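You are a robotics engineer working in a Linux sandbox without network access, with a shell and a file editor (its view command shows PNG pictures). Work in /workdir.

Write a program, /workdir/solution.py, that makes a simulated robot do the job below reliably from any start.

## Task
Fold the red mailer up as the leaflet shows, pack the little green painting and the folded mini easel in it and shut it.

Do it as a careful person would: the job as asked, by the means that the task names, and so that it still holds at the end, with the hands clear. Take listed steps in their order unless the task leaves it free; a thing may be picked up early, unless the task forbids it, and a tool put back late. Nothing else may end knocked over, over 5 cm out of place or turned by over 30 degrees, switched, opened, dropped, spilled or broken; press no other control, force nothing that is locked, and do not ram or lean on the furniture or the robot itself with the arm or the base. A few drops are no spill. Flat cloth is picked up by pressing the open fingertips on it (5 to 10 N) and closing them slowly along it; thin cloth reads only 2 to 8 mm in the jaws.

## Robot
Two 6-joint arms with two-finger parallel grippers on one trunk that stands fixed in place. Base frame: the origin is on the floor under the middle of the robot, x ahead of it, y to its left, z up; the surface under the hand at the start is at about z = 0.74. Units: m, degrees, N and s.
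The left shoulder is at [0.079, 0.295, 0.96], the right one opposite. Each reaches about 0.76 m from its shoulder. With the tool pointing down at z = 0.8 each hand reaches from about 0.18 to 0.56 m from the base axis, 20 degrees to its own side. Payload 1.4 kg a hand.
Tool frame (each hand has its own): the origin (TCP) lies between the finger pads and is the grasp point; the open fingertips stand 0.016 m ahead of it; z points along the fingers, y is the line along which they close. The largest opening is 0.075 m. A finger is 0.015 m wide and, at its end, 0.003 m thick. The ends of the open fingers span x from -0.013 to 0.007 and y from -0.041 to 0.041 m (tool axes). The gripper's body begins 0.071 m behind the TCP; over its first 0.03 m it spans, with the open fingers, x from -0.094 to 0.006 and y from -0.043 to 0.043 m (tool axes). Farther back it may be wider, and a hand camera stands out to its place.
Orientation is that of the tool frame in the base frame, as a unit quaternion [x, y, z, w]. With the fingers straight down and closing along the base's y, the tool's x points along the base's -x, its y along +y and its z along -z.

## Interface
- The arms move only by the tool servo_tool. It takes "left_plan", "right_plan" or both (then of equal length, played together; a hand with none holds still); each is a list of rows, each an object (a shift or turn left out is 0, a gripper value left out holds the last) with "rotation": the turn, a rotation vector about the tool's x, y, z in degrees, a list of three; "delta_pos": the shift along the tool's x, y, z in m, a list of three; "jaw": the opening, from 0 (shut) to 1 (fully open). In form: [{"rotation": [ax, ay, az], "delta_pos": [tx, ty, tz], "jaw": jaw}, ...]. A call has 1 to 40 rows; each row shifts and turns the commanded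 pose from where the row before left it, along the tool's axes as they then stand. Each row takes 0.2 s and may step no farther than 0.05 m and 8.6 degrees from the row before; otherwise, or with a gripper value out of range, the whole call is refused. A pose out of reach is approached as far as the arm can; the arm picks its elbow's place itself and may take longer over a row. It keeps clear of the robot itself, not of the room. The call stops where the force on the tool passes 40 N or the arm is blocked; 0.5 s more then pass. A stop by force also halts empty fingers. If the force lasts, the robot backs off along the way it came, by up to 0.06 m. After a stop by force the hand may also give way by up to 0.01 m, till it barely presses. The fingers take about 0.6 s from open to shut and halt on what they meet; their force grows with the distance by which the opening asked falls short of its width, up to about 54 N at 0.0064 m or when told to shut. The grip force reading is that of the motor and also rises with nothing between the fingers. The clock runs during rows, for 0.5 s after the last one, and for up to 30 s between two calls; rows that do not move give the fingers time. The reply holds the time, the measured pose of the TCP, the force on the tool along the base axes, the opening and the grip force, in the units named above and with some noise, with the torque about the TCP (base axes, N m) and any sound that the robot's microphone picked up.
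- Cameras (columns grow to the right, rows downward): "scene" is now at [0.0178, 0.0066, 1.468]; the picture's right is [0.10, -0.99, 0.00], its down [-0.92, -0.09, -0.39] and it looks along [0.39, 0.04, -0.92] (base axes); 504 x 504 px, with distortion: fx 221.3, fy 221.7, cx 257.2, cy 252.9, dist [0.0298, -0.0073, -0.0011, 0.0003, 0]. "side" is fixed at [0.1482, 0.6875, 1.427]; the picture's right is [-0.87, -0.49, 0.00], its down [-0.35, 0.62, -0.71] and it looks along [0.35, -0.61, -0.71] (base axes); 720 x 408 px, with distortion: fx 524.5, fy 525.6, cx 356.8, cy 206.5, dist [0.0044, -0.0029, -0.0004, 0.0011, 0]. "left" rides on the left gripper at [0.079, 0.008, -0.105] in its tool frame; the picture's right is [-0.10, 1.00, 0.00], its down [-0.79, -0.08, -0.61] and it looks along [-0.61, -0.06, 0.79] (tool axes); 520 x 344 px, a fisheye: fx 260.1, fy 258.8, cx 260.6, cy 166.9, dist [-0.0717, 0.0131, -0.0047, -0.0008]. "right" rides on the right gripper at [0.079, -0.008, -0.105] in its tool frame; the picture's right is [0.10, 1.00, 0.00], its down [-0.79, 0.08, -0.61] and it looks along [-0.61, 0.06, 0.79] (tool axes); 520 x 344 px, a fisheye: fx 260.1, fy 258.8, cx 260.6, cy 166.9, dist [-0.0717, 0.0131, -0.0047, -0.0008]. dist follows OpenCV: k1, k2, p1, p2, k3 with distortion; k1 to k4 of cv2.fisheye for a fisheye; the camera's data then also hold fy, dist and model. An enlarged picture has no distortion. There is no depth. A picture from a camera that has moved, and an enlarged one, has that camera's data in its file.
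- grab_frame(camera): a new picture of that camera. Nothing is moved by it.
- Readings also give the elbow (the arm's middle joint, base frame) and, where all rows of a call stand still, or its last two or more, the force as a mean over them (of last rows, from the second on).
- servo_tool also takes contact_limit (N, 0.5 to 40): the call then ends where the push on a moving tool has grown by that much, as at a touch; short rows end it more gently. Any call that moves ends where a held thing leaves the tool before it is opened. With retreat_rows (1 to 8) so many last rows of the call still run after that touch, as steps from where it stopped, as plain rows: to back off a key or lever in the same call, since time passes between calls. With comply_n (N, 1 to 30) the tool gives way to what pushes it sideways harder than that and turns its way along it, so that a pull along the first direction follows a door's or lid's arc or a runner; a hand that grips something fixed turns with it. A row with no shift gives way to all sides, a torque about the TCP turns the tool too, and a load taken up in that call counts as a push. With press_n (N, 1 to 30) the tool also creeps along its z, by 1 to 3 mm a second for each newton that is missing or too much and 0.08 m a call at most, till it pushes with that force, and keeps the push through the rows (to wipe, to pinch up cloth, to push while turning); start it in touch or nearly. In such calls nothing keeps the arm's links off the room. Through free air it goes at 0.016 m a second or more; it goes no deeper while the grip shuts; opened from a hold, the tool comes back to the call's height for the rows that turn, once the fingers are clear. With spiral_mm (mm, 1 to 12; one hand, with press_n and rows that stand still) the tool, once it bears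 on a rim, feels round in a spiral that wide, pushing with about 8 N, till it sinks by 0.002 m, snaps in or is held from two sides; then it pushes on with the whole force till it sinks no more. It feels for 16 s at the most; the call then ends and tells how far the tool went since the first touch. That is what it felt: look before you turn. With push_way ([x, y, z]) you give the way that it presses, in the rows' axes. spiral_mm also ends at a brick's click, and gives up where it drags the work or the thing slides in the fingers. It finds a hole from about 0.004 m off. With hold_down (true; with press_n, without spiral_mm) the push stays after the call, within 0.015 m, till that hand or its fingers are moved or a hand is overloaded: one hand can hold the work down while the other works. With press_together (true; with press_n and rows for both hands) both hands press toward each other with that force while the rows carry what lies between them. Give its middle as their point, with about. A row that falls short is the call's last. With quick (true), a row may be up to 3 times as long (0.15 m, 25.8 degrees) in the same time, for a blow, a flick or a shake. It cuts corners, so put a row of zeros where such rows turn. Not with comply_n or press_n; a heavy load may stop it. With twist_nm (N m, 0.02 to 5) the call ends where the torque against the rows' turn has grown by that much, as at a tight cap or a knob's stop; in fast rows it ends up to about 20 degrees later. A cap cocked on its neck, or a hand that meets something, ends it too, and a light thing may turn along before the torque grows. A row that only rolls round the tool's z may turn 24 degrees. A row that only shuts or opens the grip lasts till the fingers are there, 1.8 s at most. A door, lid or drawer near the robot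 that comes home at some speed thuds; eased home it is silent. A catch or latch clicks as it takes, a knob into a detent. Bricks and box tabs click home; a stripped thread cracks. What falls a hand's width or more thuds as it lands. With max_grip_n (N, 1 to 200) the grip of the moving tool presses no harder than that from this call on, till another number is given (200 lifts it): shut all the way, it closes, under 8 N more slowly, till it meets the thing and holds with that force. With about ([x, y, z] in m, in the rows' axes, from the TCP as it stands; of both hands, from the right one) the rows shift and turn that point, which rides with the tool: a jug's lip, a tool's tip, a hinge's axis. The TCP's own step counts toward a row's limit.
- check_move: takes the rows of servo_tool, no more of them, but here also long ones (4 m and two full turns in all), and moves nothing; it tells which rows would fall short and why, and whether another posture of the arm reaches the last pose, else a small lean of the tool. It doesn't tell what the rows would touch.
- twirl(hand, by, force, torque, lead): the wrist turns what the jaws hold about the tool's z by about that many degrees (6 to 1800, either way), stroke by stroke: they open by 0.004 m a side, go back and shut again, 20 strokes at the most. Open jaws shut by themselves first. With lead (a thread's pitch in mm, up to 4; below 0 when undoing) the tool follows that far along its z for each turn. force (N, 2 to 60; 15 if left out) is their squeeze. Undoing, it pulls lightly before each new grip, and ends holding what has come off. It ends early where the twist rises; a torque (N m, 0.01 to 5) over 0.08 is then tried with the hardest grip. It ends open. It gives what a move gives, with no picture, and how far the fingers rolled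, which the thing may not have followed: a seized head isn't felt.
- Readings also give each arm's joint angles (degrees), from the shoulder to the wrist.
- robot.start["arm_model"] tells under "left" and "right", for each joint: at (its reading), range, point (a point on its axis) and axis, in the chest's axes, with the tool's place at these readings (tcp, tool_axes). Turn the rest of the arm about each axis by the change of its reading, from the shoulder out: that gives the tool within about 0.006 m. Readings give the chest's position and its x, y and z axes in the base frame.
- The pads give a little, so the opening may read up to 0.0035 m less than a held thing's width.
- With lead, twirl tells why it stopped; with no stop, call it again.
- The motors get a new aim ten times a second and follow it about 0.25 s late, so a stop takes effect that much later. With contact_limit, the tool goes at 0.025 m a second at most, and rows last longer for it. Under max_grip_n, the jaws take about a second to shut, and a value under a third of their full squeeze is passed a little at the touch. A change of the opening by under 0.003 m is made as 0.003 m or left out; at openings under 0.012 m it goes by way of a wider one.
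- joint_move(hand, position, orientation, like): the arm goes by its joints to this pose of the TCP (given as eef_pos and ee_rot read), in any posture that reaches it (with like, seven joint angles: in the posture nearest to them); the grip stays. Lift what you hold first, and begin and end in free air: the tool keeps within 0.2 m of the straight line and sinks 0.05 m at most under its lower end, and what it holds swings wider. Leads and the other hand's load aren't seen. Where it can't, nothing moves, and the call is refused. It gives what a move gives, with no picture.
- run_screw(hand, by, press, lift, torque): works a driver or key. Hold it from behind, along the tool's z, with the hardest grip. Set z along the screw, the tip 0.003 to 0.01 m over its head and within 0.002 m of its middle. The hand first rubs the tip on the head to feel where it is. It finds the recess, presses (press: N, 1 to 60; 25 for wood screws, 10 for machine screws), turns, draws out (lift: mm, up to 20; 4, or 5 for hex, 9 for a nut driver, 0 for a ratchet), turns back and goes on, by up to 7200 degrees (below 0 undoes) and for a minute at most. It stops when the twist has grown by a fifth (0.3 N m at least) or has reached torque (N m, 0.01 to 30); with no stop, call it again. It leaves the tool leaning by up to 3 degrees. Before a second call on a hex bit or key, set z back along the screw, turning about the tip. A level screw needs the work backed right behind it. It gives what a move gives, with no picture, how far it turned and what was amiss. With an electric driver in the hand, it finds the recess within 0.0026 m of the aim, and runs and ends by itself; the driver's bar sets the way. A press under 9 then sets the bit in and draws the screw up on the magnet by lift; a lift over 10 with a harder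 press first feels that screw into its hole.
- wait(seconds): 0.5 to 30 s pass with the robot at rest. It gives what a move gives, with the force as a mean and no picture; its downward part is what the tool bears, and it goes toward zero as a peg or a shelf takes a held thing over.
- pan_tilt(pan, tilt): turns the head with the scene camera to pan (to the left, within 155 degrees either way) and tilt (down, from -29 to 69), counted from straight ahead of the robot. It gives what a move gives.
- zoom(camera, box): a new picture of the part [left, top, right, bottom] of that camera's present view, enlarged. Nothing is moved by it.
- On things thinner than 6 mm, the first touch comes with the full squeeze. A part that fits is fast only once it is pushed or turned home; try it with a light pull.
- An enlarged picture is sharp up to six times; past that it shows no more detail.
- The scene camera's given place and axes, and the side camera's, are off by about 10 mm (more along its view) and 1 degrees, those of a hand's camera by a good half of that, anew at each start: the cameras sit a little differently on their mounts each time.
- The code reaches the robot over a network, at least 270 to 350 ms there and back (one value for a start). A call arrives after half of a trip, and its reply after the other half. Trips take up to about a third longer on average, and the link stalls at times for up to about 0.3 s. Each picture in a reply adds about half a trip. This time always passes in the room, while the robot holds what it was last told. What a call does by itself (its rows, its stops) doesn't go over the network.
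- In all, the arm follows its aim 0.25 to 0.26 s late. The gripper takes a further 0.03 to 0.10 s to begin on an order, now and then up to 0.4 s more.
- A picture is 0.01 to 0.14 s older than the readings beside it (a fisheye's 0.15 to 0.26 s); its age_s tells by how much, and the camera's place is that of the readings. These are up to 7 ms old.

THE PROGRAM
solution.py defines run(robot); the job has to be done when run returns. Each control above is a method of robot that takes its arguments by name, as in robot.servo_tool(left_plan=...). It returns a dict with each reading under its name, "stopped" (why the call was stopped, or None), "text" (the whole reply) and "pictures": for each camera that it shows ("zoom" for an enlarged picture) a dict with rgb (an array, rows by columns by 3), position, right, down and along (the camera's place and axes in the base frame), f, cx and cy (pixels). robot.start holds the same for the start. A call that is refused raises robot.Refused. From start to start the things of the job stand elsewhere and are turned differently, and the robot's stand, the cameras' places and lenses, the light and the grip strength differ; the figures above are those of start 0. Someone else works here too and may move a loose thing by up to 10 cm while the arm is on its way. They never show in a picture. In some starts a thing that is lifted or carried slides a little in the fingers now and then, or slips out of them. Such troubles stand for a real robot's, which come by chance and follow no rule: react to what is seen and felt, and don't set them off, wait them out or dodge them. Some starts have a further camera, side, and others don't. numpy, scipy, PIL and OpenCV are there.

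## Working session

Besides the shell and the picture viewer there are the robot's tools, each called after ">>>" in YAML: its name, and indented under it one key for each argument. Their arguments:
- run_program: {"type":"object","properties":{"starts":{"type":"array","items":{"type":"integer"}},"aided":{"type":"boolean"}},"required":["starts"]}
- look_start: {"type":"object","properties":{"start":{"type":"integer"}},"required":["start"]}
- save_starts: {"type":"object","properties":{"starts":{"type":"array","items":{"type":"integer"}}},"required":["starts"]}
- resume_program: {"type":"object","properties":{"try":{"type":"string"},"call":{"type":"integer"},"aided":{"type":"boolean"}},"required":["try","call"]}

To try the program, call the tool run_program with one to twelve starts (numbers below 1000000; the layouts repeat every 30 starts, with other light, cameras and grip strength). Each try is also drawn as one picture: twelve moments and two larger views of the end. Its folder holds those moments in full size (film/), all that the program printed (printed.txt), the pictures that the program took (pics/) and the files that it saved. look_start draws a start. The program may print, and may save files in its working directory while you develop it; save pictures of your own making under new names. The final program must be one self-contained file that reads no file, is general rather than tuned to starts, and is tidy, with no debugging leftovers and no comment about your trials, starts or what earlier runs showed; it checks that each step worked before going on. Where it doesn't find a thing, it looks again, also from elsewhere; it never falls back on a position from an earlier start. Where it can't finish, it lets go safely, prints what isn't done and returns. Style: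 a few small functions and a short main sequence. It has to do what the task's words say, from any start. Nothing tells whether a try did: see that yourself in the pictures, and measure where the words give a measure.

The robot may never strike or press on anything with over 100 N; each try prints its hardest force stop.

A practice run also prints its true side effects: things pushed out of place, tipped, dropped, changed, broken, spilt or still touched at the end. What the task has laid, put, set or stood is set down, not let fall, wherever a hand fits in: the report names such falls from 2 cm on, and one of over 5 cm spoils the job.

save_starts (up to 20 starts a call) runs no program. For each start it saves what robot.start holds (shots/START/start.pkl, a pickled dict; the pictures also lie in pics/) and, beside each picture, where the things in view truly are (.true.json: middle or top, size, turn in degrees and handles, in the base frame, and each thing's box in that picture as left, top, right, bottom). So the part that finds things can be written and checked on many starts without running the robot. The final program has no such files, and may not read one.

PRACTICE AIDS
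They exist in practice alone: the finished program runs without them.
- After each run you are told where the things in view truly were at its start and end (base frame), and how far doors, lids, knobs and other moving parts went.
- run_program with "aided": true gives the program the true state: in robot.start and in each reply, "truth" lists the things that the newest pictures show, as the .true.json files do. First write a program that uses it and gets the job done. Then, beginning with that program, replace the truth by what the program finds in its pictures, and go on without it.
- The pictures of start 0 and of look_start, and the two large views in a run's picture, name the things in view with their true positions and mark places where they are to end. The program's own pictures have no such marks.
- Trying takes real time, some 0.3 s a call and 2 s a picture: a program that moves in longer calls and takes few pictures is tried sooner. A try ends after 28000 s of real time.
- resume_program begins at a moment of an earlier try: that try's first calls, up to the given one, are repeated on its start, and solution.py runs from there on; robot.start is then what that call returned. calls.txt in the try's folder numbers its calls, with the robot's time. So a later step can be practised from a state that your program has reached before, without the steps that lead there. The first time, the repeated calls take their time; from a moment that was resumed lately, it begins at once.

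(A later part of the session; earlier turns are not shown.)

```bash
cd /workdir && cat src/c_model.py src/k_crease.py src/i_goods.py src/j_drag.py
```

```text
# ---------------------------------------------------------------- the mailer

CARD = 2.8
BLANK_MIDDLE = np.array([0.0, 54.0, 0.0])
GYRATION = 145.0


@dataclass
class Panel:
    """A flat part of the blank: its outline, and the crease that joins it to its parent."""
    parent: str
    pivot: tuple
    outward: tuple
    outline: np.ndarray


def blank_panels():
    def both_halves(half):
        half = np.array(half, float)
        return np.vstack([half, half[::-1] * [-1, 1]])

    ear = np.array([(85, 59.5), (134, 59.5), (137, 63), (137, 98), (112, 112), (85, 113.5)])
    wing = np.array([(77.5, 117), (92, 122), (106, 134), (117, 148), (127, 165), (127, 201), (77.5, 218)])
    flap = [(72.5, 225), (72.5, 256), (70.8, 264.4), (66.1, 271.6), (58.9, 276.3), (50.5, 278)]
    panels = {
        "base": Panel("", (0, 0), (0, 0), both_halves([(88.2, -56.5), (88.2, 56.5)])),
        "front": Panel("base", (0, -56.5), (0, -1), both_halves([(4, -105.8), (9, -110), (10.5, -115.5), (85, -115.5), (85, -56.5)])),
        "back": Panel("base", (0, 56.5), (0, 1), both_halves([(85, 56.5), (85, 115.7)])),
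        "lid": Panel("back", (0, 115.7), (0, 1), both_halves([(77.5, 115.7), (77.5, 225)])),
        "flap": Panel("lid", (0, 225), (0, 1), both_halves(flap)),
    }
    for side, s in (("right", 1), ("left", -1)):
        for name, parent, crease, outline in (
                ("front ear", "front", 85, ear[::-1] * [1, -1]),
                ("back ear", "back", 85, ear),
                ("wing", "lid", 77.5, wing),
                ("outer", "base", 88.2, [(88.2, -57.3), (147.2, -57.3), (147.2, 57.3), (88.2, 57.3)]),
                ("top", side + " outer", 147.2, [(147.2, -53.5), (154, -53.5), (154, 53.5), (147.2, 53.5)]),
                ("inner", side + " top", 154, [(154, -53.5), (210.5, -50.5), (210.5, 50.5), (154, 53.5)])):
            panels[f"{side} {name}"] = Panel(parent, (s * crease, 0), (s, 0), (np.array(outline) * [s, 1])[::s])
    return panels


PANELS = blank_panels()
CREASES = list(PANELS)[1:]


def hinged(pivot, outward, angle):
    R, pivot = spin(np.array([outward[1], -outward[0], 0]) * angle), np.array([*pivot, CARD / 2])
    return pose(R, pivot - R @ pivot)


def folded(angles):
    """For each panel, the transform from the flat blank to its place at these crease angles.

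    The angle of the base tells how far the whole has rocked over onto its back wall."""
    places = {"base": hinged(PANELS["back"].pivot, (0, -1), angles.get("base", 0))}
    for name in CREASES:
        panel = PANELS[name]
        places[name] = places[panel.parent] @ hinged(panel.pivot, panel.outward, angles[name])
    return places


# ---------------------------------------------------------------- creasing the blank

U, V = np.eye(3)[:2]
FRONT, BACK = -1, 1
ENDS = {FRONT: "front", BACK: "back"}


def on(panel, point, **angles):
    """Where a point of a panel is at these angles, given by kind of crease."""
    return apply(folded({name: angles.get(name.split()[-1], 0) for name in CREASES})[panel], point)


def rise(rig, *arms):
    """Take the hands up off the mailer and out to its sides."""
    low = [arm for arm in arms if rig.aim(arm).at[2] < 120]
    if low:
        rig.both({arm: [rig.aim(arm).raised(4)] for arm in low}, pace=7)
        rig.both({arm: [rig.aim(arm).raised(124 - rig.aim(arm).at[2])] for arm in low}, pace=40)
    rig.travel({arm: goal((225, -30, 170), (-0.3, 0, -1), gap=arm.goal.gap) for arm in arms})


def hold_down(rig, arm, u, v):
    """Pin the blank to the table, with the wrist leant out of the other hand's way."""
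    g = goal((u, v, 2), (-0.65, np.interp(v, (-80, 0, 20, 80), (0.25, 0, 0, 0.7)), -1), U)
    rig.go(arm, g.raised(90), g.raised(20), pace=40)
    rig.go(arm, g.raised(3), pace=8)
    rig.press(arm, g, 21)


def lever(hinge, v, angle, radius, lean, inward=0, onward=0, lift=0):
    """Shut fingers with their flat against a panel that stands at `angle` on a crease along v."""
    out, ahead = U * cos(angle) + UP * sin(angle), UP * cos(angle) - U * sin(angle)
    z = -sin(lean), np.interp(v, (-80, 0, 80), (-0.1, 0, 0.38)), -cos(lean)
    return goal((hinge, v, lift) + radius * out, z, push=onward * ahead - inward * out, point=(0, 2, 0))


def pry(rig, arm, hinge, edge, v):
    """Lift a flat panel's edge off the table by the friction of the fingers pushed against it."""
    at, r = partial(lever, hinge, v), edge - hinge
    g = at(0, r + 6, -5)
    rig.go(arm, g.raised(90), g.raised(20), pace=40)
    rig.go(arm, g.raised(5), g.pushing(-7 * UP), at(0, r, -5, 13, -7), pace=5)
    rig.go(arm, *[at(a, r, -5 - 0.4 * a, 10, 1) for a in range(5, 51, 5)], pace=8)
    rig.go(arm, at(45, r + 15, -8), at(15, r + 15, 10), pace=15)


def crease_ear(rig, arm, end):
    """Lay an ear right over, so that it springs back to stand upright."""
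    v = 78 * end
    at = partial(lever, 85, v)
    keep_in_reach(rig, REACH if end == BACK else FRONT_REACH)
    hold_down(rig, rig.other(arm), 25, v)
    pry(rig, arm, 85, 137, v)
    over = [at(a, 40, 25, lift=a / 35) for a in range(20, 181, 20)]
    rig.go(arm, at(4, 60, 25), at(6, 44, 25), *over, at(180, 40, 25, onward=4, lift=5), pace=12)
    rig.go(arm, *[at(a, 40, 25, lift=5) for a in range(160, 59, -25)], pace=25)
    rise(rig, *rig.arms)
    confirm(rig, {f"{arm.name} {ENDS[end]} ear": 91}, 0.85)


def curl_side(rig, arm):
    """Bend the end of a side wall up far enough for a finger to get under it."""
    keep_in_reach(rig)
    hold_down(rig, rig.other(arm), 45, 15)
    pry(rig, arm, 154, 210.5, 0)
    rise(rig, *rig.arms)
    confirm(rig, {arm.name + " inner": 13}, 0.55)


def on_ear(end, spot, gap, angle, inward=0, onward=0, off=0, roll=0):
    """A finger laid across the edge of an ear whose wall is at `angle`."""
    at = on("right back ear", (*spot, CARD / 2), back=angle, ear=97)
    out, flip, R = unit((at - (0, 56.5, CARD / 2)) * [0, 1, 1]), np.array([1, end, 1]), spin(U * roll)
    pitch, flank = np.interp(angle, (0, 60), (42, 30)), gap / 2 or np.interp(angle, (50, 70), (-5, 5))
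    along, across = (-cos(pitch), 0.3 * (gap > 0), -sin(pitch)), (sin(pitch), 0, -cos(pitch))
    return goal((at + off * out) * flip, R @ along, R @ across, (onward * np.cross(U, out) - inward * out) * flip, gap,
                point=(6, -end * flank, -18))


def ready_ear(rig, arm, end):
    """Bend an ear in again, if it has been borne on before and so may splay out."""
    if (arm.name, end) not in rig.used_ears:
        rig.used_ears.add((arm.name, end))
        return
    _, v, z = on("right back ear", (112, 84, 0), back=rig.angles[ENDS[end]], ear=90)
    outside, inside = [goal((u, end * v, z), (-cos(50), 0, -sin(50)), -UP) for u in (120, 52)]
    rig.travel({arm: outside.raised(70)})
    rig.go(arm, outside, pace=25)
    rig.go(arm, inside.pushing(-2 * U), pace=12, rest=2)
    rig.go(arm, outside, outside.raised(70), pace=25)


def crease_wall(rig, arm, end):
    """Stand the front or back wall up by its ear; it springs halfway back."""
    at = partial(on_ear, end, (124, 105), 0)
    keep_in_reach(rig)
    hold_down(rig, rig.other(arm), 30, 0)
    ready_ear(rig, arm, end)
    first = rig.angles[ENDS[end]]
    rig.travel({arm: at(first, off=15).raised(70)})
    rig.go(arm, at(first, off=15), pace=30)
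    rig.go(arm, at(first, 3), *[at(a, 7.2, 4.8 + 0.8 * end) for a in np.linspace(first, 92 + 5 * end, 11)])
    rig.go(arm, *[at(a, 2) for a in (82, 70, 55)], at(42), at(42, off=15), pace=15)
    rise(rig, *rig.arms)
    confirm(rig, {ENDS[end]: 39 - 4 * end})


# ---------------------------------------------------------------- moving the goods

CARRY = 30.0


def reaching(at, pitch, heading, **more):
    """Fingers pitched down along a heading, with the camera under them and their lowest corner at `at`."""
    z = cos(pitch) * cos(heading), cos(pitch) * sin(heading), -sin(pitch)
    return goal(at, z, -UP, point=(6, 0, 0), **more)


def locate(rig, item):
    """Where an item lies, seen from the head or else from the right hand."""
    arm = rig.right
    park(rig, arm)
    for heading in (None, 30, 0, -30):
        if heading is None:
            centre, half, camera = (480, -190), 410, "scene"
            view = rig.overhead(centre, half)
        else:
            centre, half, camera = arm.points[0][:2] + 480 * np.array([cos(heading), sin(heading)]), 240, arm.name
            rig.fly({arm: reaching((*centre, TABLE + 260), 70, heading, gap=FULL_GAP)}, rest=2)
            view = rig.hand_view(arm)
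        place = item.find(view, rig.tints[camera], centre, half)
        if place is not None:
            return place
    raise Failed(f"the {item.name} is nowhere to be seen")


def hovering(arm, g):
    return replace(g, at=g.at + 70 * UP - 15 * unit((g.at - arm.points[0]) * [1, 1, 0]))


def plan_grasp(arm, item, place):
    """The squarest grip within reach on an item lying there, and how far short of its middle that is.

    The best pitch is the one at which the hand will fit between the front wall and the lid."""
    radial = arm.bearing(place[:3, 3])
    along = radial + wrap(yaw_of(place) - radial, 180)
    shorts = [-hold * cos(along - yaw_of(place)) for hold in item.holds]
    ways = [(abs(askew) + 45 * rank + 15 * choice, askew, short, pitch)
            for askew in range(-50, 51, 10) for rank, short in enumerate(shorts)
            for choice, pitch in enumerate((np.interp(short, (-23, 0, 23, 34), (49, 53, 66, 73)), 55, 48, 65, 80))]
    for bend, (_, askew, short, pitch) in product((37, 27, 15), sorted(ways)):
        g = reaching(place[:3, 3] - short * np.array([cos(along), sin(along), 0]), pitch, along + askew, gap=FULL_GAP)
        if arm.reaches(g, hovering(arm, g), bend=bend):
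            return g, short
    raise Failed(f"the {item.name} lies out of reach")


def descend(rig, arm, g):
    """Come down lightly on a goal, making up for how far aside the fingers are found above it."""
    rig.play({arm: [g.raised(42), g.raised(24)]}, 15)
    aside = (apply(arm.true_pose(), TIP) - g.at) * [1, 1, 0]
    rig.play({arm: [g.shifted(-aside).raised(5), g.shifted(-aside).pushing(-UP)]}, 10)
    log('down', aside[:2], apply(arm.true_pose(), TIP) - g.at, 'f', arm.force[2], end=' ')


def pick(rig, item, place):
    """Take an item up in the right hand; gives the hand's pitch, and how far short of the middle it grips."""
    arm = rig.right
    for _ in range(3):
        rig.fly({arm: hovering(arm, plan_grasp(arm, item, place)[0])}, rest=2)
        expected, place = place, item.find(rig.hand_view(arm), rig.tints[arm.name], place[:3, 3], 130)
        require(place is not None, f"the {item.name} is no longer where it was")
        if np.linalg.norm((place - expected)[:3, 3]) < 15:
            break
    g, short = plan_grasp(arm, item, place)
    descend(rig, arm, g)
    rig.grip(arm, 0, 7)
    if arm.gap > 44:    # only sides that are parallel bear a hard squeeze
        rig.grip(arm, 0, 25)
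    short += (g.at - apply(arm.true_pose(), TIP)) @ unit(g.R[:, 2] * [1, 1, 0])
    log(item.name, 'gap', arm.gap, 'short', short)
    rig.play({arm: [arm.goal.raised(CARRY)]}, 8)
    check_held(arm, item)
    return np.degrees(np.arcsin(-g.R[2, 2])), short


def check_held(arm, item):
    require(arm.gap > 15, f"the {item.name} is not in the hand")


def set_down(rig, arm, g):
    """Lower what the hand holds till it rests, and draw the fingers off it."""
    descend(rig, arm, g)
    rig.grip(arm, arm.gap + 8)
    rig.play({arm: [arm.goal.backed(25), arm.goal.backed(25).raised(70)]}, 15)


def put_aside(rig, item, y):
    """Lay an item down on the right, out of the way of the folding."""
    arm = rig.right
    pitch, short = pick(rig, item, locate(rig, item))
    for x in max(400, rig.near + 75) + np.arange(0, 61, 15):
        g = reaching((x - short, y, TABLE), pitch, arm.bearing((x, y)))
        if arm.reaches(g):
            break
    rig.fly({arm: g.raised(CARRY)})
    check_held(arm, item)
    set_down(rig, arm, g)


def is_packed(rig, item):
    place = locate(rig, item)
    look(rig)
    corners = apply(inverse(rig.box) @ place, np.vstack(item.bars))
    log('corners', corners.min(0), corners.max(0))
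    return (np.abs(corners - 5 * V)[:, :2] < (69, 57)).all()


def pack(rig, item):
    arm, place = rig.right, locate(rig, item)
    pitch, short = pick(rig, item, place)

    def at(u, v, z):
        return reaching((u, min(v - short, v + 18), z), pitch, 90).moved(rig.box)

    if apply(inverse(rig.box), place[:3, 3])[0] > 150:    # stay low as long as can be, in case it slips
        look(rig)
        rig.fly({arm: at(160, -10, CARRY)})
        check_held(arm, item)
        rig.play({arm: [at(135, -10, 80), at(item.berth, -10, 77)]}, 25)
    else:
        rig.play({arm: [arm.goal.raised(80 - CARRY)]}, 15)
        rig.fly({arm: at(item.berth, -10, 77)})
    check_held(arm, item)
    set_down(rig, arm, at(item.berth, 1, CARD))
    if item is PAINTING:    # nudge it on, farther than the gripping fingers had room for
        rig.play({arm: [at(-14, -8, 80), at(-14, 3, 7), at(6, 3, 7), at(-6, 3, 12), at(-6, -15, 90)]}, 12)
    require(is_packed(rig, item), f"the {item.name} does not lie in the mailer")


# ---------------------------------------------------------------- making room

REACH, FRONT_REACH = 412, 495    # how far off the mailer may lie: for all work, and for work on its front


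def survey_table(rig):
    """See how far from the robot the table begins, and where it stops being free behind the blank."""
    park(rig, *rig.arms)
    grid = level_grid((500, WORK_PLACE[1, 3]), 380, 4)[:, 65:-65]
    rgb = rig.overhead(grid.mean((0, 1)), 380).plan(grid)
    bare = np.linalg.norm(tint(cv2.blur(rgb, (3, 3))) - rig.tints["scene"], axis=-1) < 0.1
    free = cv2.medianBlur(np.uint8(bare | (redness(rgb) > 0.1)), 7).mean(1) > 0.85
    blocked, middle = grid[~free, 0, 0], apply(rig.box, BLANK_MIDDLE)[0]
    rig.near = blocked[blocked < middle - 120].max(initial=rig.near)
    rig.far = blocked[blocked > middle + 120].min(initial=900)


def work_place(rig, farthest):
    """Where the mailer is to lie: within both hands' reach, and as far as can be on the free table."""
    place = WORK_PLACE.copy()
    place[0, 3] = np.clip(max(min(place[0, 3], rig.far - 300), rig.near + 108), 380, farthest)
    return place


def trail(box, handle, shift, turn):
    """The way to pull a point of the blank for it to trail toward a shift and turn, and what is left."""
    points, middle = [apply(box, handle)], apply(box, BLANK_MIDDLE)
    for _ in range(8):
        lever = np.cross(UP, points[-1] - middle)
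        step = shift + np.radians(turn) * lever
        step /= max(1, np.linalg.norm(step) / 18)
        turned = lever @ step / (GYRATION ** 2 + lever @ lever)
        moved = step - turned * lever
        middle, shift, turn = middle + moved, shift - moved, turn - np.degrees(turned)
        points.append(points[-1] + step)
    return points, np.hypot(np.linalg.norm(shift), GYRATION * np.radians(turn))


def plan_drag(rig, shift, turn, weight):
    """The arm and the goals of the best pull within reach."""
    flat = [panel for name, panel in PANELS.items() if folded(rig.angles)[name][2, 2] > cos(15)]
    handles = [BLANK_MIDDLE + CARD * UP + 25 * unit(shift) @ rig.box[:3, :3]]
    handles += [(*(panel.outline.min(0) + panel.outline.max(0)) / 2, CARD) for panel in flat]
    for share, pitch in ((1, 78), (1, 62), (0.5, 78), (0.5, 62)):
        ways = [trail(rig.box, handle, share * shift, share * turn) for handle in handles]
        for points, _ in sorted(ways, key=lambda way: way[1]):
            push = 3 * unit(points[-1] - points[0]) - weight * UP
            for arm in sorted(rig.arms, key=lambda arm: np.linalg.norm(points[-1] - arm.points[1])):
                goals = [reaching(point, pitch, arm.bearing(point), push=push) for point in points]
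                if np.min(points, 0)[0] > rig.near + 30 and arm.reaches(goals[0].raised(70), goals[-1].raised(70), *goals):
                    return arm, goals
    raise Failed("the mailer lies out of reach")


def lies_at(rig, place, slack):
    return np.linalg.norm(np.r_[(place - rig.box)[:2, 3], wrap(yaw_of(place) - yaw_of(rig.box))] / (12, 16, 4)) < slack


def drag_blank(rig, place):
    """Slide the blank to its place under the fingertips: first along, then round."""
    weight, before = 8, np.inf
    for _ in range(20):
        park(rig, *rig.arms)
        look(rig)
        if lies_at(rig, place, 1):
            return
        shift, turn = apply(place, BLANK_MIDDLE) - apply(rig.box, BLANK_MIDDLE), wrap(yaw_of(place) - yaw_of(rig.box))
        left = np.hypot(np.linalg.norm(shift), GYRATION * np.radians(turn))
        weight, before = min(14, weight + 2 * (left > 0.85 * before)), left
        arm, goals = plan_drag(rig, 1.25 * shift, 1.25 * turn * (np.linalg.norm(shift) < 70), weight)
        rig.fly({arm: goals[0].raised(70)})
        rig.play({arm: [goals[0].raised(6), replace(goals[0], push=-weight * UP)]}, 12)
        rig.play({arm: goals}, 20)
        log(f'{arm.name[0]}{weight}:{left:.0f}', end=' ')
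        rig.play({arm: [goals[-1].raised(70)]}, 20)
    raise Failed("the mailer does not slide to where both hands can fold it")


def keep_in_reach(rig, farthest=REACH):
    if not lies_at(rig, work_place(rig, farthest), 2):
        drag_blank(rig, work_place(rig, farthest))
    rise(rig, *rig.arms)
```

```bash
cd /workdir && cat src/m_lid.py src/f_track.py; cat dev/h2.py dev/r.py mk2
```

```text
# ---------------------------------------------------------------- shutting the lid

def sideways(at, pitch, yaw=0, **more):
    """Fingers that come in from the side, with the camera under them."""
    return goal(at, (-cos(pitch) * cos(yaw), cos(pitch) * sin(yaw), -sin(pitch)), -UP, **more)


def outside(panel, spot, off=0, **angles):
    """A point this far off the outer face of a part of the lid, and the way into that face."""
    at = on(panel, (*spot, -off), back=90, **angles)
    return at, on(panel, (*spot, 1 - off), back=90, **angles) - at


def pinch_lid(rig, arm):
    """Hold the upright lid by its edge, with the wing still flat."""
    g = sideways((66, 57, 105), 30, gap=40)
    rig.travel({arm: g.backed(95)})
    rig.go(arm, g, pace=15)
    rig.go(arm, g.opened(0), rest=2)
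    rig.go(arm, g.opened(0).pushing(-8 * UP))
    require(1 < arm.gap < 5, "the lid is not between the fingers")


def pinch_wing(rig, arm):
    """Fold a wing flat on the lid with one finger, and end pinching both with the other behind."""
    def at(angle, off=1):
        point, inward = outside("right wing", (np.interp(angle, (90, 170), (116, 106)), 169), off, wing=angle)
        gap = min(62, 66 - point[1]) if angle > 90 else 56
        return sideways(point, 26, push=3 * inward * (angle < 130 and off == 1), gap=gap, point=(0, gap / 2 + 1, 0))

    first, pinch = rig.angles[arm.name + " wing"], sideways((61, 54, 105), 22)
    rig.travel({arm: at(first, 18).backed(35)})
    rig.go(arm, at(first, 18), *map(at, np.arange(150, first - 15, -15)[::-1]), pinch, pinch.pushing(-10 * UP), rest=2)
    require(3 < arm.gap < 9, f"the {arm.name} wing is not folded onto the lid")
    rig.angles[arm.name + " wing"] = 172


def let_go_lid(rig, arm):
    rig.grip(arm, 20)
    rig.go(arm, rig.aim(arm).raised(0), sideways((66, 30, 107), 24, gap=FULL_GAP), pace=12)
    rig.go(arm, sideways((150, 30, 140), 30, gap=FULL_GAP), pace=20)
    rig.angles[arm.name + " wing"] = min(rig.angles[arm.name + " wing"], 103)
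    look(rig)


def hold_top(rig, arm):
    """Bear on the top of a side wall, clear of the lid's way."""
    g = goal((81, -12, 62), (-sin(50), 0, -cos(50)))
    rig.travel({arm: g.backed(40).raised(30)})
    rig.go(arm, g.raised(10), g, pace=8)
    rig.press(arm, g, 18)


def let_go_top(rig, arm):
    rig.go(arm, rig.aim(arm).raised(4), rig.aim(arm).raised(4).backed(40), pace=8)


def guide(rig, arm, *goals):
    """Go through the goals one by one, making up for how far the fingers trailed at the last."""
    lead = np.zeros(3)
    for g in goals:
        rig.go(arm, g.shifted(lead), pace=8)
        lead = np.clip(lead - 0.8 * (rig.tip(arm) - g.at), -15, 15)


def lid_hand(at, lean, gap, finger, push, pitch=45):
    R = spin(U * lean)
    return goal(at, R @ (-cos(pitch), 0, -sin(pitch)), R @ -UP, push, gap, (6, finger * gap / 2, 0))


def by_flap(flap, force, off=0):
    """A finger behind the flap. The hand lies flat, since its wrist then gives least to a sideways push."""
    point, inward = outside("flap", (-15, 263), off, flap=flap)
    return lid_hand(point, np.interp(flap, (20, 116), (5, -14)), 58, 1, force * inward, 25)


def by_both(lid):
    """One finger on the lid, and the other keeping the flap bent in."""
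    low, in_flap = outside("flap", (-15, 259), lid=lid, flap=116)
    high, in_lid = outside("lid", (-15, np.interp(lid, (5, 60), (200, 185))), lid=lid)
    span = high - low
    g = lid_hand(high, np.degrees(np.arctan2(span[2], span[1])), np.linalg.norm(span), -1, 5 * in_flap + 3 * in_lid,
                 np.interp(lid, (0, 55), (25, 45)))
    return replace(g, contact=(6, 0, 0))


def by_lid(lid, force):
    point, inward = outside("lid", (-15, 185), lid=lid)
    return lid_hand(point, 3, 62, -1, force * inward)


def fold_flap(rig, arm):
    """Bend the tuck flap in past square, and end with one finger on it and the other behind the lid."""
    look(rig, {"flap": rig.angles["flap"]})
    rest = max(rig.angles["flap"], 0)
    first = by_flap(rest / 3, 0, 20)
    rig.travel({arm: first.shifted(130 * U)})
    rig.go(arm, first, pace=30)
    rig.go(arm, *[by_flap(a, np.interp(a, (60, 116), (9, 6)) * ramp(a, rest - 1, 1.8 * rest + 10))
                  for a in np.linspace(rest / 3, 116, 10)], pace=5)
    guide(rig, arm, by_both(0), by_both(0))
    require(np.linalg.norm(rig.tip(arm) - by_both(0).at) < 14, "the tuck flap does not bend")
    confirm(rig, {"flap": 112})


def tuck(rig, arm):
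    """Bring the lid down with the flap bent in behind the front wall, and press it home."""
    other = rig.other(arm)
    rig.angles.update(lid=90, flap=90)
    guide(rig, arm, *map(by_both, (5, 17, 30, 42, 52, 60, 66, 70)))
    rig.go(arm, by_lid(71, 6), pace=6)
    let_go_top(rig, other)
    rig.go(arm, by_lid(90, 15), pace=6)
    rise(rig, arm)
    rise(rig, other)


def open_lid(rig, arm):
    """Stand a lid that has sprung halfway open upright again."""
    def at(lid, u=45):
        return goal(on("lid", (u, 231, 38), back=90, lid=lid), (-cos(35), 0, -sin(35)))

    first = min(rig.angles["lid"], 55) + 8
    hold_top(rig, rig.other(arm))
    rig.travel({arm: at(first, 130)})
    rig.go(arm, *map(at, np.linspace(first, -12, 8)), rest=2)
    rig.go(arm, at(15), at(15, 130), pace=20)
    rise(rig, *rig.arms)
    look(rig, {"lid": 0})
    require(rig.angles["lid"] < 12, "the lid does not open again")


def shut_lid(rig):
    left, right = rig.left, rig.right
    rise(rig, left, right)
    look(rig)
    if rig.angles["lid"] > 12:
        open_lid(rig, right)
    straighten_tray(rig, right)
    if rig.angles["left wing"] < 45:
        pinch_lid(rig, left)
        pinch_wing(rig, right)
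        let_go_lid(rig, left)
        pinch_wing(rig, left)
        let_go_lid(rig, right)
    else:
        hold_top(rig, right)
        pinch_wing(rig, left)
        let_go_top(rig, right)
        rise(rig, right)
        rig.angles.update(lid=3, flap=52)
    fold_flap(rig, right)
    let_go_lid(rig, left)
    hold_top(rig, left)
    tuck(rig, right)
    check_shut(rig)


def check_shut(rig):
    """Look from above that nothing sticks out, and from the side that the lid stays down."""
    confirm(rig, {"flap": 90, "left wing": 90, "right wing": 90})
    rig.travel({rig.right: sideways((200, 0, 110), 40, gap=FULL_GAP)})
    rig.go(rig.right, rig.aim(rig.right), rest=2)
    rig.angles["lid"] = scan_crease(rig.hand_view(rig.right), rig.box, rig.angles, "lid")
    log('lid', rig.angles["lid"])
    require(rig.angles["lid"] > 83, "the lid does not stay shut")


# ---------------------------------------------------------------- seeing the mailer

def panel_sides(panel):
    return zip(panel.outline, np.roll(panel.outline, -1, 0))


def rim_samples():
    """Points along all panels' outlines: panel number, place, outward normal, whether cut."""
    rows = []
    for number, (name, panel) in enumerate(PANELS.items()):
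        creases = [PANELS[n] for n in CREASES if name in (n, PANELS[n].parent)]
        for a, b in panel_sides(panel):
            along = unit(b - a)
            outward = np.array([along[1], -along[0]])
            cut = all(np.abs((np.array([a, b]) - c.pivot) @ c.outward).max() > 0.1 for c in creases)
            rows += [(number, (*(a + s * along + outward * (not cut)), CARD / 2), (*outward, 0), cut)
                     for s in np.arange(3, np.linalg.norm(b - a) - 2.5, 4)]
    return [np.array(column) for column in zip(*rows)]


def panel_fences():
    """Half-planes that bound each panel, padded to one length."""
    fences = np.tile([0.0, 0.0, -1.0], (len(PANELS), 12, 1))
    for fence, panel in zip(fences, PANELS.values()):
        sides = ConvexHull(panel.outline).equations
        fence[:len(sides)] = sides
    return fences


RIM_PANEL, RIM_AT, RIM_OUTWARD, RIM_CUT = rim_samples()
FENCES = panel_fences()


def panel_poses(box, angles):
    return box @ np.array(list(folded(angles).values()))


def panel_corners(box, angles):
    return [apply(T, np.insert(panel.outline, 2, CARD / 2, 1))
            for T, panel in zip(panel_poses(box, angles), PANELS.values())]


def carried(poses, points):
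    return np.einsum("nij,nj->ni", poses[:, :3, :3], points) + poses[:, :3, 3]


def first_hit(poses, eye, points, skip):
    """How far short of each point the ray from the eye first meets a panel; -inf for none."""
    rays, lengths = unit(points - eye), np.linalg.norm(points - eye, axis=1)
    short = np.full(len(points), -np.inf)
    for number, (T, fence) in enumerate(zip(poses, FENCES)):
        origin, heading = apply(inverse(T), eye), rays @ T[:3, :3]
        distance = -origin[2] / (heading[:, 2] + 1e-9)
        crossing = origin[:2] + distance[:, None] * heading[:, :2]
        hit = (crossing @ fence[:, :2].T + fence[:, 2] < 0).all(1) & (skip != number) & (distance > 0)
        short[hit] = np.maximum(short, lengths - distance)[hit]
    return short


def find_edges(view, poses, reach):
    """Match the rim points at which red should end with such edges, `reach` pixels around.

    Gives a function from panel poses and camera pose to the misses, and the number sought."""
    eye, T = view.pose[:3, 3], poses[RIM_PANEL]
    sight, outward = unit(eye - carried(T, RIM_AT)), carried(T, RIM_OUTWARD) - T[:, :3, 3]
    facing = np.sum(sight * T[:, :3, 2], 1)
    local = RIM_AT + np.sign(facing)[:, None] * UP * CARD / 2
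    points = carried(T, local)
    beyond = points + 4 * unit(np.cross(sight, np.cross(outward, T[:, :3, 2]))) * np.sign(facing)[:, None]
    shows = np.isinf(first_hit(poses, eye, beyond, RIM_PANEL)) | RIM_CUT & (np.sum(sight * outward, 1) > 0.45)
    at = view.pixels(points)
    seen = shows & (first_hit(poses, eye, points, RIM_PANEL) < 1)
    seen &= ((at > 5) & (at < np.array(view.rgb.shape[1::-1]) - 6)).all(1)
    if not seen.any():
        return lambda *_: np.zeros(0), 0
    tangent = unit(view.pixels(points + np.cross(outward, T[:, :3, 2])) - at)
    normal = tangent[:, ::-1] * [1, -1]
    normal *= np.sign(np.sum(normal * (view.pixels(beyond) - at), 1))[:, None]
    offset, found = red_ends(view, at[seen], normal[seen], reach)
    keep = np.flatnonzero(seen)[found]
    edge = at[keep] + normal[keep] * offset[found, None]

    def misses(poses, camera=None):
        return np.sum((view.pixels(carried(poses[RIM_PANEL[keep]], local[keep]), camera) - edge) * normal[keep], 1)

    return misses, seen.sum()


def red_ends(view, at, normal, reach):
    """How far along each normal red gives way to something lighter, and whether it does."""
    steps = np.arange(-reach - 2.5, reach + 2.6, 0.5)
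    rgb = view.colours(at[:, None] + normal[:, None] * steps[:, None])
    red, rows = redness(rgb), np.arange(len(at))[:, None]
    fall = (red[:, 2:-8] - red[:, 8:-2]) * (red[:, :-10] > 0.25) * (rgb[:, 8:-2, 1] > 1.1 * rgb[:, 2:-8, 1])
    best = np.argmax(fall * (1 - 0.4 * np.abs(steps[5:-5]) / reach), 1)[:, None]
    window = best + np.arange(11)
    slope = np.clip(-np.diff((rgb[..., 0] - rgb[..., 1])[rows, window]), 1e-3, None) ** 2
    return np.sum(slope * (steps[window[:, 1:]] - 0.25), 1) / slope.sum(1), fall[rows, best][:, 0] > 0.13


def nudge(x):
    return pose(spin(x[3:6]), x[:3])


def support(view, box, angles, within=1.5):
    """How many rim points are seen where they should be, and how many were sought."""
    poses = panel_poses(box, angles)
    misses, sought = find_edges(view, poses, within + 1)
    return np.sum(1 / (1 + (misses(poses) / within) ** 4)), sought


def fit_camera(view, box, angles):
    """Correct the pose of the view's camera by a mailer whose place is given."""
    poses = panel_poses(box, angles)
    for reach in (24, 16, 8, 4, 2):
        misses = find_edges(view, poses, reach)[0]
        fit = least_squares(lambda x: np.r_[misses(poses, view.pose @ nudge(x)), x[:3] / 30, x[3:] / 5],
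                            np.zeros(6), loss="cauchy", f_scale=reach / 4)
        view.pose = view.pose @ nudge(fit.x)


def fit_mailer(view, box, angles, reaches, slack):
    """Refine the box's pose, and the angles that have a slack (in degrees)."""
    start = box, dict(angles)

    def state(x):
        turned = {name: start[1][name] + change for name, change in zip(slack, x[3:])}
        return start[0] @ planar(*x[:3]), {**start[1], **turned}

    x, spread = np.zeros(3 + len(slack)), np.r_[60, 60, 30, list(slack.values())]
    for reach in reaches:
        misses = find_edges(view, panel_poses(*state(x)), reach)[0]

        def residuals(x):
            miss = misses(panel_poses(*state(x)))
            return np.r_[miss / np.hypot(reach / 3, miss), x / spread]

        x = least_squares(residuals, x, method="lm", ftol=1e-3).x
    return state(x)


def mailer_evidence(rgb):
    """1 where it is red, -1 where it is not, and nearly 0 where a dark hand may hide it."""
    return np.where(redness(rgb) > 0.27, 1, np.where(rgb[..., 1] > 90, -1, -0.1)).astype(np.float32)


def scan_crease(view, box, angles, name):
    """The angle of one crease at which the mailer's outline fits best; in doubt, the given one."""
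    evidence = mailer_evidence(view.rgb)

    def merit(angle):
        mask = np.zeros(evidence.shape, np.uint8)
        for corners in panel_corners(box, {**angles, name: angle}):
            cv2.fillPoly(mask, [np.int32(view.pixels(corners) * 16)], 1, shift=4)
        return evidence[mask > 0].sum() - 3 * abs(angle - angles[name])

    tried = angles[name] + np.arange(-120, 61, 4)
    return max(tried[(tried > -4) & (tried < 125)], key=merit)


def measure_mailer(view, box, angles, loose):
    """The share of the rim that is borne out, the pose and the angles, with the loose creases anywhere."""
    box = fit_mailer(view, box, angles, (14, 7), {})[0]
    for name in loose:
        angles = {**angles, name: scan_crease(view, box, angles, name)}
    slack = {name: 8 for name in CREASES if name in loose or angles[name] > 5}
    box, angles = fit_mailer(view, box, angles, (6, 3, 2), slack)
    found, sought = support(view, box, angles)
    return found / max(sought, 1), box, angles


def best_match(evidence, grid, shape, yaws, rim=0):
    """The score, place and yaw at which polygons, given by shape(yaw), cover the most evidence.

    With a rim (mm), evidence that close around them counts against the place."""
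    step, best = grid[1, 0, 0] - grid[0, 0, 0], (-np.inf,)
    for yaw in yaws:
        polygons = [p[:, 1::-1] / step for p in shape(yaw)]
        half = int(max(np.abs(p).max() for p in polygons) + rim / step) + 2
        mask = np.zeros((2 * half + 1,) * 2, np.float32)
        for p in polygons:
            cv2.fillPoly(mask, [np.int32((p + half) * 16)], 1, shift=4)
        around = cv2.dilate(mask, cv2.getStructuringElement(cv2.MORPH_ELLIPSE, (2 * int(rim / step) + 1,) * 2)) - mask
        score = cv2.filter2D(evidence, -1, (mask - around / 2) / mask.sum(), borderType=cv2.BORDER_CONSTANT)
        if score.max() > best[0]:
            best = score.max(), grid[np.unravel_index(score.argmax(), score.shape)], yaw
    return best


def search_mailer(view, near, angles, yaws):
    """A rough pose for the mailer, from where the picture is red."""
    grid = level_grid(near, 520, 4)

    def shadows(yaw):
        return [view.shadow(corners) - near[:2] for corners in panel_corners(planar(*near[:2], yaw, TABLE), angles)]

    score, place, yaw = best_match(mailer_evidence(view.plan(grid)), grid, shadows, yaws)
    return planar(*place[:2], yaw, TABLE), score
import sys,os
FALLBACK=True
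_look=look
def look(rig,expected=()):
    tag=sys._getframe(1).f_code.co_name;tag=sys._getframe(2).f_code.co_name if tag=='confirm' else tag
    z=rig.robot.zoom;got=[]
    class P:
        def zoom(s,**k): got.append(z(**k));return got[-1]
    before=rig.box,dict(rig.angles);rob,rig.robot=rig.robot,P();err=None
    try: _look(rig,expected)
    except Failed as e: err=e
    rig.robot=rob;rig.cams={'scene':rig.head}
    rig.looks=getattr(rig,'looks',0)+1;A={};B=None;E=''
    if got[-1].get('truth'):
        B,A,tilt=true_state(rig,got[-1])
        if tag=='calibrate_arms' or not hasattr(rig,'W0'): rig.W0=inverse(rig.correction)@rig.box@inverse(B)
        rig.W=rig.correction@rig.W0
        if tilt is not None:
            B=rig.W@B;D=inverse(B)@rig.box
            if np.abs(D[:2,3]).max()>2.5 or abs(yaw_of(D))>1.6 or tilt>1: E+=' ERR %.0f %.0f y%.0f t%d'%(*D[:2,3],yaw_of(D),tilt)
            if FALLBACK and np.abs(D[:2,3]).max()>5 and tag!='drag_blank': rig.box=B;E+=' FALLBACK'
        E+=''.join(' %s:%.0f/%.0f'%(short(n),rig.angles[n],A[n]) for n in A if abs(A[n]-rig.angles[n])>(3 if n in('front','back') else 12))
    pickle.dump((tag,[g['pictures']['zoom'] for g in got],rig.correction,before,dict(expected),(rig.box,dict(rig.angles)),(B,A)),open('look_%02d.pkl'%rig.looks,'wb'))
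    D=inverse(before[0])@rig.box
    if tag not in('drag_blank','calibrate_arms'): print('#%d'%rig.looks,tag,'%.0f %.0f y%.0f'%(*D[:2,3],yaw_of(D)),'*'*(len(got)>1),' '.join('%s=%.0f'%(short(n),a) for n,a in rig.angles.items() if abs(a-before[1][n])>5),E,'| g %.0f %.0f f %.0f %.0f'%(rig.right.gap,rig.left.gap,FMAX.pop('r',0),FMAX.pop('l',0)))
    if err: raise err
def note(rig,tag,cam=None,**k):
    hs=' '.join('%s%s f%s g%.1f'%(a.name[0].upper(),(rig.tip(a)-rig.aim(a).at).round().astype(int),(rig.box[:3,:3].T@a.force*[a.side,1,1]).round().astype(int),a.gap) for a in rig.arms)
    for c in (cam or '-').split(): r=zoom_at(rig,c,**k) if c=='scene' else rig.robot.wait(seconds=.5) if c=='-' else rig.robot.grab_frame(camera=c)
    A=true_state(rig,r)[1] if r.get('truth') else {}
    print('  ',tag,' '.join('%s=%.0f'%(short(n),A[n]) for n in CREASES if n in A and abs(A[n]-SEEN.get(n,0))>(.9 if n in("front","back") else 3) and not SEEN.update({n:A[n]})),'|',re.sub(r'\[ +','[',re.sub(' +',' ',hs)))
def _saving(f):
    def g(rig,*a):
        try: save(rig,f.__name__)
        except Exception as e: print('save',e)
        return f(rig,*a)
    return g
for _n in ('put_aside','fold_tray','crease_wall','fold_first_side','fold_second_side','pack_goods','shut_lid','tuck'): globals()[_n]=_saving(globals()[_n])
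import builtins
def print(*a,**k):
    with open('log.txt','a') as f: builtins.print(*a,**k,file=f)
    if a and str(a[0]).startswith(('Trying','Not done','FAILED','The hands')): builtins.print(*a,**k)
def resumed(robot):
    rig=load(robot);t=robot.start['t']
    tag=[l.split()[1] for f in sorted(glob.glob('/workdir/runs/*/saved.txt')) for l in open(f) if abs(float(l.split()[-1])-t)<.25][-1]
    return rig,tag
def traced(rig,cam=None,arm=None):
    go=rig.go
    def g(a,*k,**kw):
        go(a,*k,**kw)
        if arm in(None,a): note(rig,'.',cam)
    rig.go=g
#!/bin/sh
cd /workdir; cat src/*.py dev/harness.py "$@" > solution.py; python3 -c "exec(open('solution.py').read())"
```

```bash
cd /workdir && cat src/h_survey.py src/g_items.py; cat runs/103_start62/log.txt | cut -c1-260
```

```text
# ---------------------------------------------------------------- taking stock

FINGER_ENDS = np.array([[5.2, -38.5, 15.5], [5.2, 38.5, 15.5]])
VIEWPOINTS = [goal(at, z, x, gap=FULL_GAP) for at, z, x in (
    ((150, 40, 140), (-1.6, 0, -1), (1, 0, 0)), ((0, -30, 125), (-0.3, 0.3, -1), (1, 0.6, 0)),
    ((20, 0, 125), (0, 0.1, -1), (1, -0.3, 0)), ((40, 70, 120), (0, 0.2, -1), (0.5, -1, 0)),
    ((0, 80, 120), (-0.5, 0.3, -1), (0, -1, 0)), ((20, 0, 120), (0, 0.75, -1), (0, -1, 0)),
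    ((70, 0, 125), (0, 0, -1), (0, -1, 0)), ((60, 40, 120), (-0.5, 0, -1), (-1, -1, 0)))]
WORK_PLACE = planar(395, 10, -91, TABLE)


def park(rig, *arms):
    rig.fly({arm: goal((255, -425 * arm.side, 960), x=(-1, 0, 0), gap=FULL_GAP) for arm in arms})


def find_blank(rig):
    """Find the flat blank, and learn from it how the head's camera is off."""
    park(rig, *rig.arms)
    for pan, tilt in ((-5, 62), (25, 55), (-30, 55)):
        rig.robot.pan_tilt(pan=pan, tilt=tilt)
        rig.head = rig.picture("scene")
        box, score = search_mailer(View(rig.head), WORK_PLACE[:3, 3], rig.angles, range(0, 360, 4))
        if score > 0.5:
            view = rig.overhead(apply(box, BLANK_MIDDLE), 260)
            rig.box, given = fit_mailer(view, box, rig.angles, (16, 8), {})[0], view.pose
            fit_camera(view, rig.box, rig.angles)
            rig.correction, rig.tints["scene"] = view.pose @ inverse(given), table_tint(view, rig.box)
            return
    raise Failed("the mailer is nowhere to be seen")


def find_finger_ends(views, mount):
    """Pixels of the open fingers' ends: the tips of what is dark in all of a hand's views."""
    light = np.median([view.rgb.max(2) for view in views], 0)
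    for end in FINGER_ENDS:
        at, behind = views[0].pixels([end, end - (4, 0, 20)], mount)
        grid = np.moveaxis(np.mgrid[-40:40:0.25, -40:40:0.25], 0, -1) + at
        patch = cv2.remap(light, grid.astype(np.float32), None, cv2.INTER_LINEAR)
        _, labels, stats, _ = cv2.connectedComponentsWithStats(np.uint8(patch < np.percentile(patch, [2, 60]).mean()))
        dark = grid[labels == 1 + stats[1:, cv2.CC_STAT_AREA].argmax()]
        ahead = dark @ unit(at - behind)
        yield dark[ahead > ahead.max() - 1.5].mean(0)


def calibrate(rig, arm):
    """Learn the errors of an arm's readings and of its camera's mount from views of the blank."""
    shoulder, usual, middle = arm.points[0], apply(WORK_PLACE, BLANK_MIDDLE), apply(rig.box, BLANK_MIDDLE)
    frame = pose(p=shoulder) @ planar(0, 0, arm.bearing(middle) - arm.bearing(usual)) @ pose(p=-shoulder) @ WORK_PLACE
    views, shots = [], []
    for g in VIEWPOINTS:
        rig.fly({arm: mirrored(g, arm.side).moved(frame)}, rest=2)
        views.append(rig.hand_view(arm))
        fit_camera(views[-1], rig.box, rig.angles)
        found, sought = support(views[-1], rig.box, rig.angles, 1)
        if found > max(80, 0.45 * sought):
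            shots.append((arm.q, views[-1]))
    park(rig, arm)
    require(len(shots) >= 3, f"the {arm.name} hand's camera does not make out the mailer")
    ends = np.array(list(find_finger_ends(views, arm.given_mount)))

    def residuals(x):
        arm.mount, arm.offsets, arm.shift = arm.given_mount @ nudge(x[:6]), x[6:12], x[12:]
        misses = [inverse(arm.true_pose(q)) @ view.pose @ inverse(arm.mount) for q, view in shots]
        return np.concatenate([np.r_[apply(miss, TIP) - TIP, 4 * unspin(miss[:3, :3])] for miss in misses] + [
            (views[0].pixels(FINGER_ENDS, arm.mount) - ends).ravel(), x / [7, 7, 12, 1, 1, 1, 1, 1, 1, 3, 3, 3, 15, 15, 4]])

    residuals(least_squares(residuals, np.zeros(15)).x)
    rig.tints[arm.name] = np.median([table_tint(view, rig.box) for _, view in shots], 0)


def calibrate_arms(rig):
    """Calibrate both arms, and put the error that they share down to the head's camera."""
    look(rig)
    before = apply(rig.box, RIM_AT)
    for arm in rig.arms:
        calibrate(rig, arm)
    look(rig)
    require(np.abs(apply(rig.box, RIM_AT) - before).max() < 4, "the mailer does not lie still")
    back = pose(p=-np.mean([arm.shift for arm in rig.arms], 0) * [1, 1, 0])
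    rig.box, rig.correction = back @ rig.box, back @ rig.correction
    for arm in rig.arms:
        arm.shift = apply(back, arm.shift)
        arm.anchor()
        rig.reset(arm)


def look(rig, expected=()):
    """Find the mailer anew, and measure the creases that a step should have brought to these angles."""
    expected = dict(expected)
    angles, near = {**rig.angles, **expected}, rig.box[:3, 3]
    view = rig.overhead(apply(rig.box, (0, 110, 0)), 265)
    fits = [measure_mailer(view, rig.box, angles, expected)]
    if fits[0][0] < 0.6:
        view = rig.overhead(apply(rig.box, BLANK_MIDDLE), 400)
        box = search_mailer(view, near, angles, yaw_of(rig.box) + np.arange(-72, 73, 4))[0]
        fits.append(measure_mailer(rig.overhead(apply(box, (0, 110, 0)), 265), box, angles, expected))
    share, box, angles = max(fits, key=lambda fit: fit[0])
    require(share > 0.2, "the mailer cannot be made out")
    rig.box, rig.angles = box, angles


def confirm(rig, expected, share=0.7):
    look(rig, expected)
    for name, angle in expected.items():
        require(rig.angles[name] > share * angle, f"the mailer's {name} panel is not folded")


# ---------------------------------------------------------------- seeing the table and the goods

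def tint(rgb):
    """Logarithms of red over green and of green over blue: a colour cast only shifts them."""
    return -np.diff(np.log(rgb + 8))


def table_tint(view, box):
    """The tint of the green table around the flat blank."""
    rgb = view.plan(level_grid(apply(box, BLANK_MIDDLE), 230, 4))
    tints = tint(rgb[(redness(rgb) < 0.15) & (rgb[..., 1] > 80)])
    return np.median(tints[tints @ [1, -1] <= np.percentile(tints @ [1, -1], 60)], 0)


def lime(red, yellow):
    return ramp(yellow, 0.08, 0.35) * ramp(red, 0.36, 0.26)


def wood(red, yellow):
    return ramp(yellow, 0.02, 0.14) * ramp(red, 0.15, 0.3) * ramp(red, 0.85, 0.65) * ramp(yellow - red, 0.35, 0.15)


def bar(a, b, width, bottom, top):
    """The corners of a level bar from a to b."""
    side = unit(np.subtract(b, a))[::-1] * [width / 2, -width / 2]
    return np.array([(*(end + s * side), z) for end in (a, b) for s in (1, -1) for z in (bottom, top)])


@dataclass
class Item:
    """A thing to pack. Its length lies along its own x; it is gripped across, at the first x of `holds` in reach."""
    name: str
    colour: callable
    bars: list
    holds: tuple
    berth: float

    def find(self, view, table, centre, half):
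        """Its pose on the table within a square, or None."""
        def shadows(yaw):
            return [view.shadow(apply(planar(*centre[:2], yaw, TABLE), b)) - centre[:2] for b in self.bars]

        for half in (half, 110):
            grid = level_grid(centre, half, max(1, half / 150))
            rgb = view.plan(grid)
            evidence = self.colour(*np.moveaxis(tint(rgb) - table, -1, 0)) * ramp(rgb[..., 1], 40, 70)
            score, centre, yaw = best_match(evidence.astype(np.float32), grid, shadows, range(0, 360, 4), rim=7)
        return planar(*centre[:2], yaw, TABLE) if score > 0.33 else None


PAINTING = Item("painting", lime, [bar((-37.5, 0), (37.5, 0), 52, 0, 17)], (0, 14, -14, 30, -30), 24)
EASEL = Item("easel", wood, [bar((-45, 17.5), (45, 8), 7, 0, 9), bar((-45, -17.5), (45, -8), 7, 0, 9),
                             bar((-42, 0), (42, 0), 7, 0, 9), bar((-23, -24), (-23, 24), 7, 9, 18),
                             bar((23, -14), (23, 14), 7, 9, 15)], (-23, 23, -34, 34), -27)
down [-3.3 -0.5] [-1.1  0.1 -2. ] f 6.4 painting gap 51.7 short -1.91
down [-4.4  4.1] [ 1.3 -1.4 -1.2] f 5.9 down [-1.7 -0.5] [-2.  -0.2 -1.9] f 0.6 easel gap 47.3 short 20.72
down [-4.   1.3] [-0.5 -0.9 -1.4] f 1.2 l8:280 l8:198 r8:115 r8:28 l8:13 #11 crease_ear 4 3 y-0  rfe=91  | g 0 0 f 11 31
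#12 crease_ear -1 1 y-0  lfe=91  | g 0 0 f 32 12
l8:32 l8:17 r8:13 #17 crease_ear 3 6 y-0  rbe=90  | g 0 0 f 14 27
#18 crease_ear -2 3 y0  lbe=90  | g 0 0 f 29 19
#19 curl_side 0 0 y0  ri=13  | g 0 0 f 11 28
#20 curl_side -0 0 y0  li=13  | g 0 0 f 28 12
#21 crease_wall 1 -2 y-2  back=34  | g 0 0 f 9 29
#22 crease_wall 1 2 y1  front=39  | g 0 0 f 6 28
#23 fold_first_side 1 1 y0  front=86  | g 2 0 f 13 29
off 41.07 off 36.1 off -0.7 #24 fold_first_side 1 -0 y-0  back=88  | g 12 74 f 12 23
   raised front=86 back=90 rfe=91 ro=80 rt=7 ri=18 lfe=91 lbe=93 | R[-2 -1 2] f[1 0 0] g49.8 L[2 -3 -7] f[0 0 21] g74.1
   rolled rbe=90 ro=90 rt=71 ri=109 | R[0 3 2] f[-3 4 0] g8.4 L[1 -4 -7] f[0 0 21] g74.1
   >> heard: click, click
   stroke rt=81 ri=99 | R[0 1 -4] f[-1 1 8] g9.5 L[1 -4 -7] f[1 0 22] g73.7
#25 slide_tray -2 -2 y0  lbe=79  lfe:96/76 | g 9 74 f 24 22
   raised rt=93 ri=87 lo=77 lt=9 li=17 | R[4 -4 -1] f[2 -2 5] g8.6 L[-5 -2 0] f[4 -1 2] g49.8
   rolled lbe=90 lo=90 lt=70 li=111 | R[3 -4 -1] f[1 -2 4] g8.6 L[-8 3 3] f[-5 3 3] g8.6
   >> heard: click, click
   stroke front=89 lt=81 li=99 | R[2 -4 -1] f[0 -1 5] g8.6 L[-6 0 -5] f[-3 1 8] g9.7
#26 slide_tray 8 4 y-1    lt:94/81 | g 9 3 f 9 26
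#27 fold_second_side -0 0 y0    lt:97/81 | g 20 3 f 4 2
down [-4.1  2.2] [ 1.2 -0.3  0.2] f 1.7 painting gap 51.7 short -2.63
#28 pack 0 -0 y-0    lt:101/81 | g 52 3 f 3 2
down [-4.  -3.2] [1.4 1.  1.3] f 7.2 #29 is_packed 0 0 y0    lt:102/81 | g 75 3 f 9 2
corners [ 11.  -27.8   0. ] [65.2 48.7 17. ]
down [-3.9  0.8] [-0.6  0.5  0.1] f 1.0 easel gap 47.3 short 21.14
#30 pack -0 -0 y0    lt:103/81 | g 47 3 f 2 1
down [-2.6 -3.4] [-0.2  0.6  2.2] f 7.8 #31 is_packed 0 0 y-0    lt:104/81 li:84/98 | g 74 3 f 8 1
corners [514.3 283.5   0. ] [609.7 350.1  18. ]
Trying again: the easel does not lie in the mailer.
#32 attempt -0 -1 y-0  front=64 rfe=83 rbe=95 lfe=83 lt=91  front:64/89 | g 74 75 f 1 2
Trying again: the easel lies out of reach.
#33 attempt 0 1 y0  front=85 rbe=90  front:85/89 | g 74 75 f 1 2
Trying again: the easel lies out of reach.
#34 attempt -0 0 y0    lt:93/81 | g 74 75 f 0 0
Trying again: the easel lies out of reach.
#35 attempt -0 -1 y-0  front=64  front:64/89 | g 74 75 f 1 1
Not done: packing the painting and the easel, shutting the lid, because the easel lies out of reach.
```

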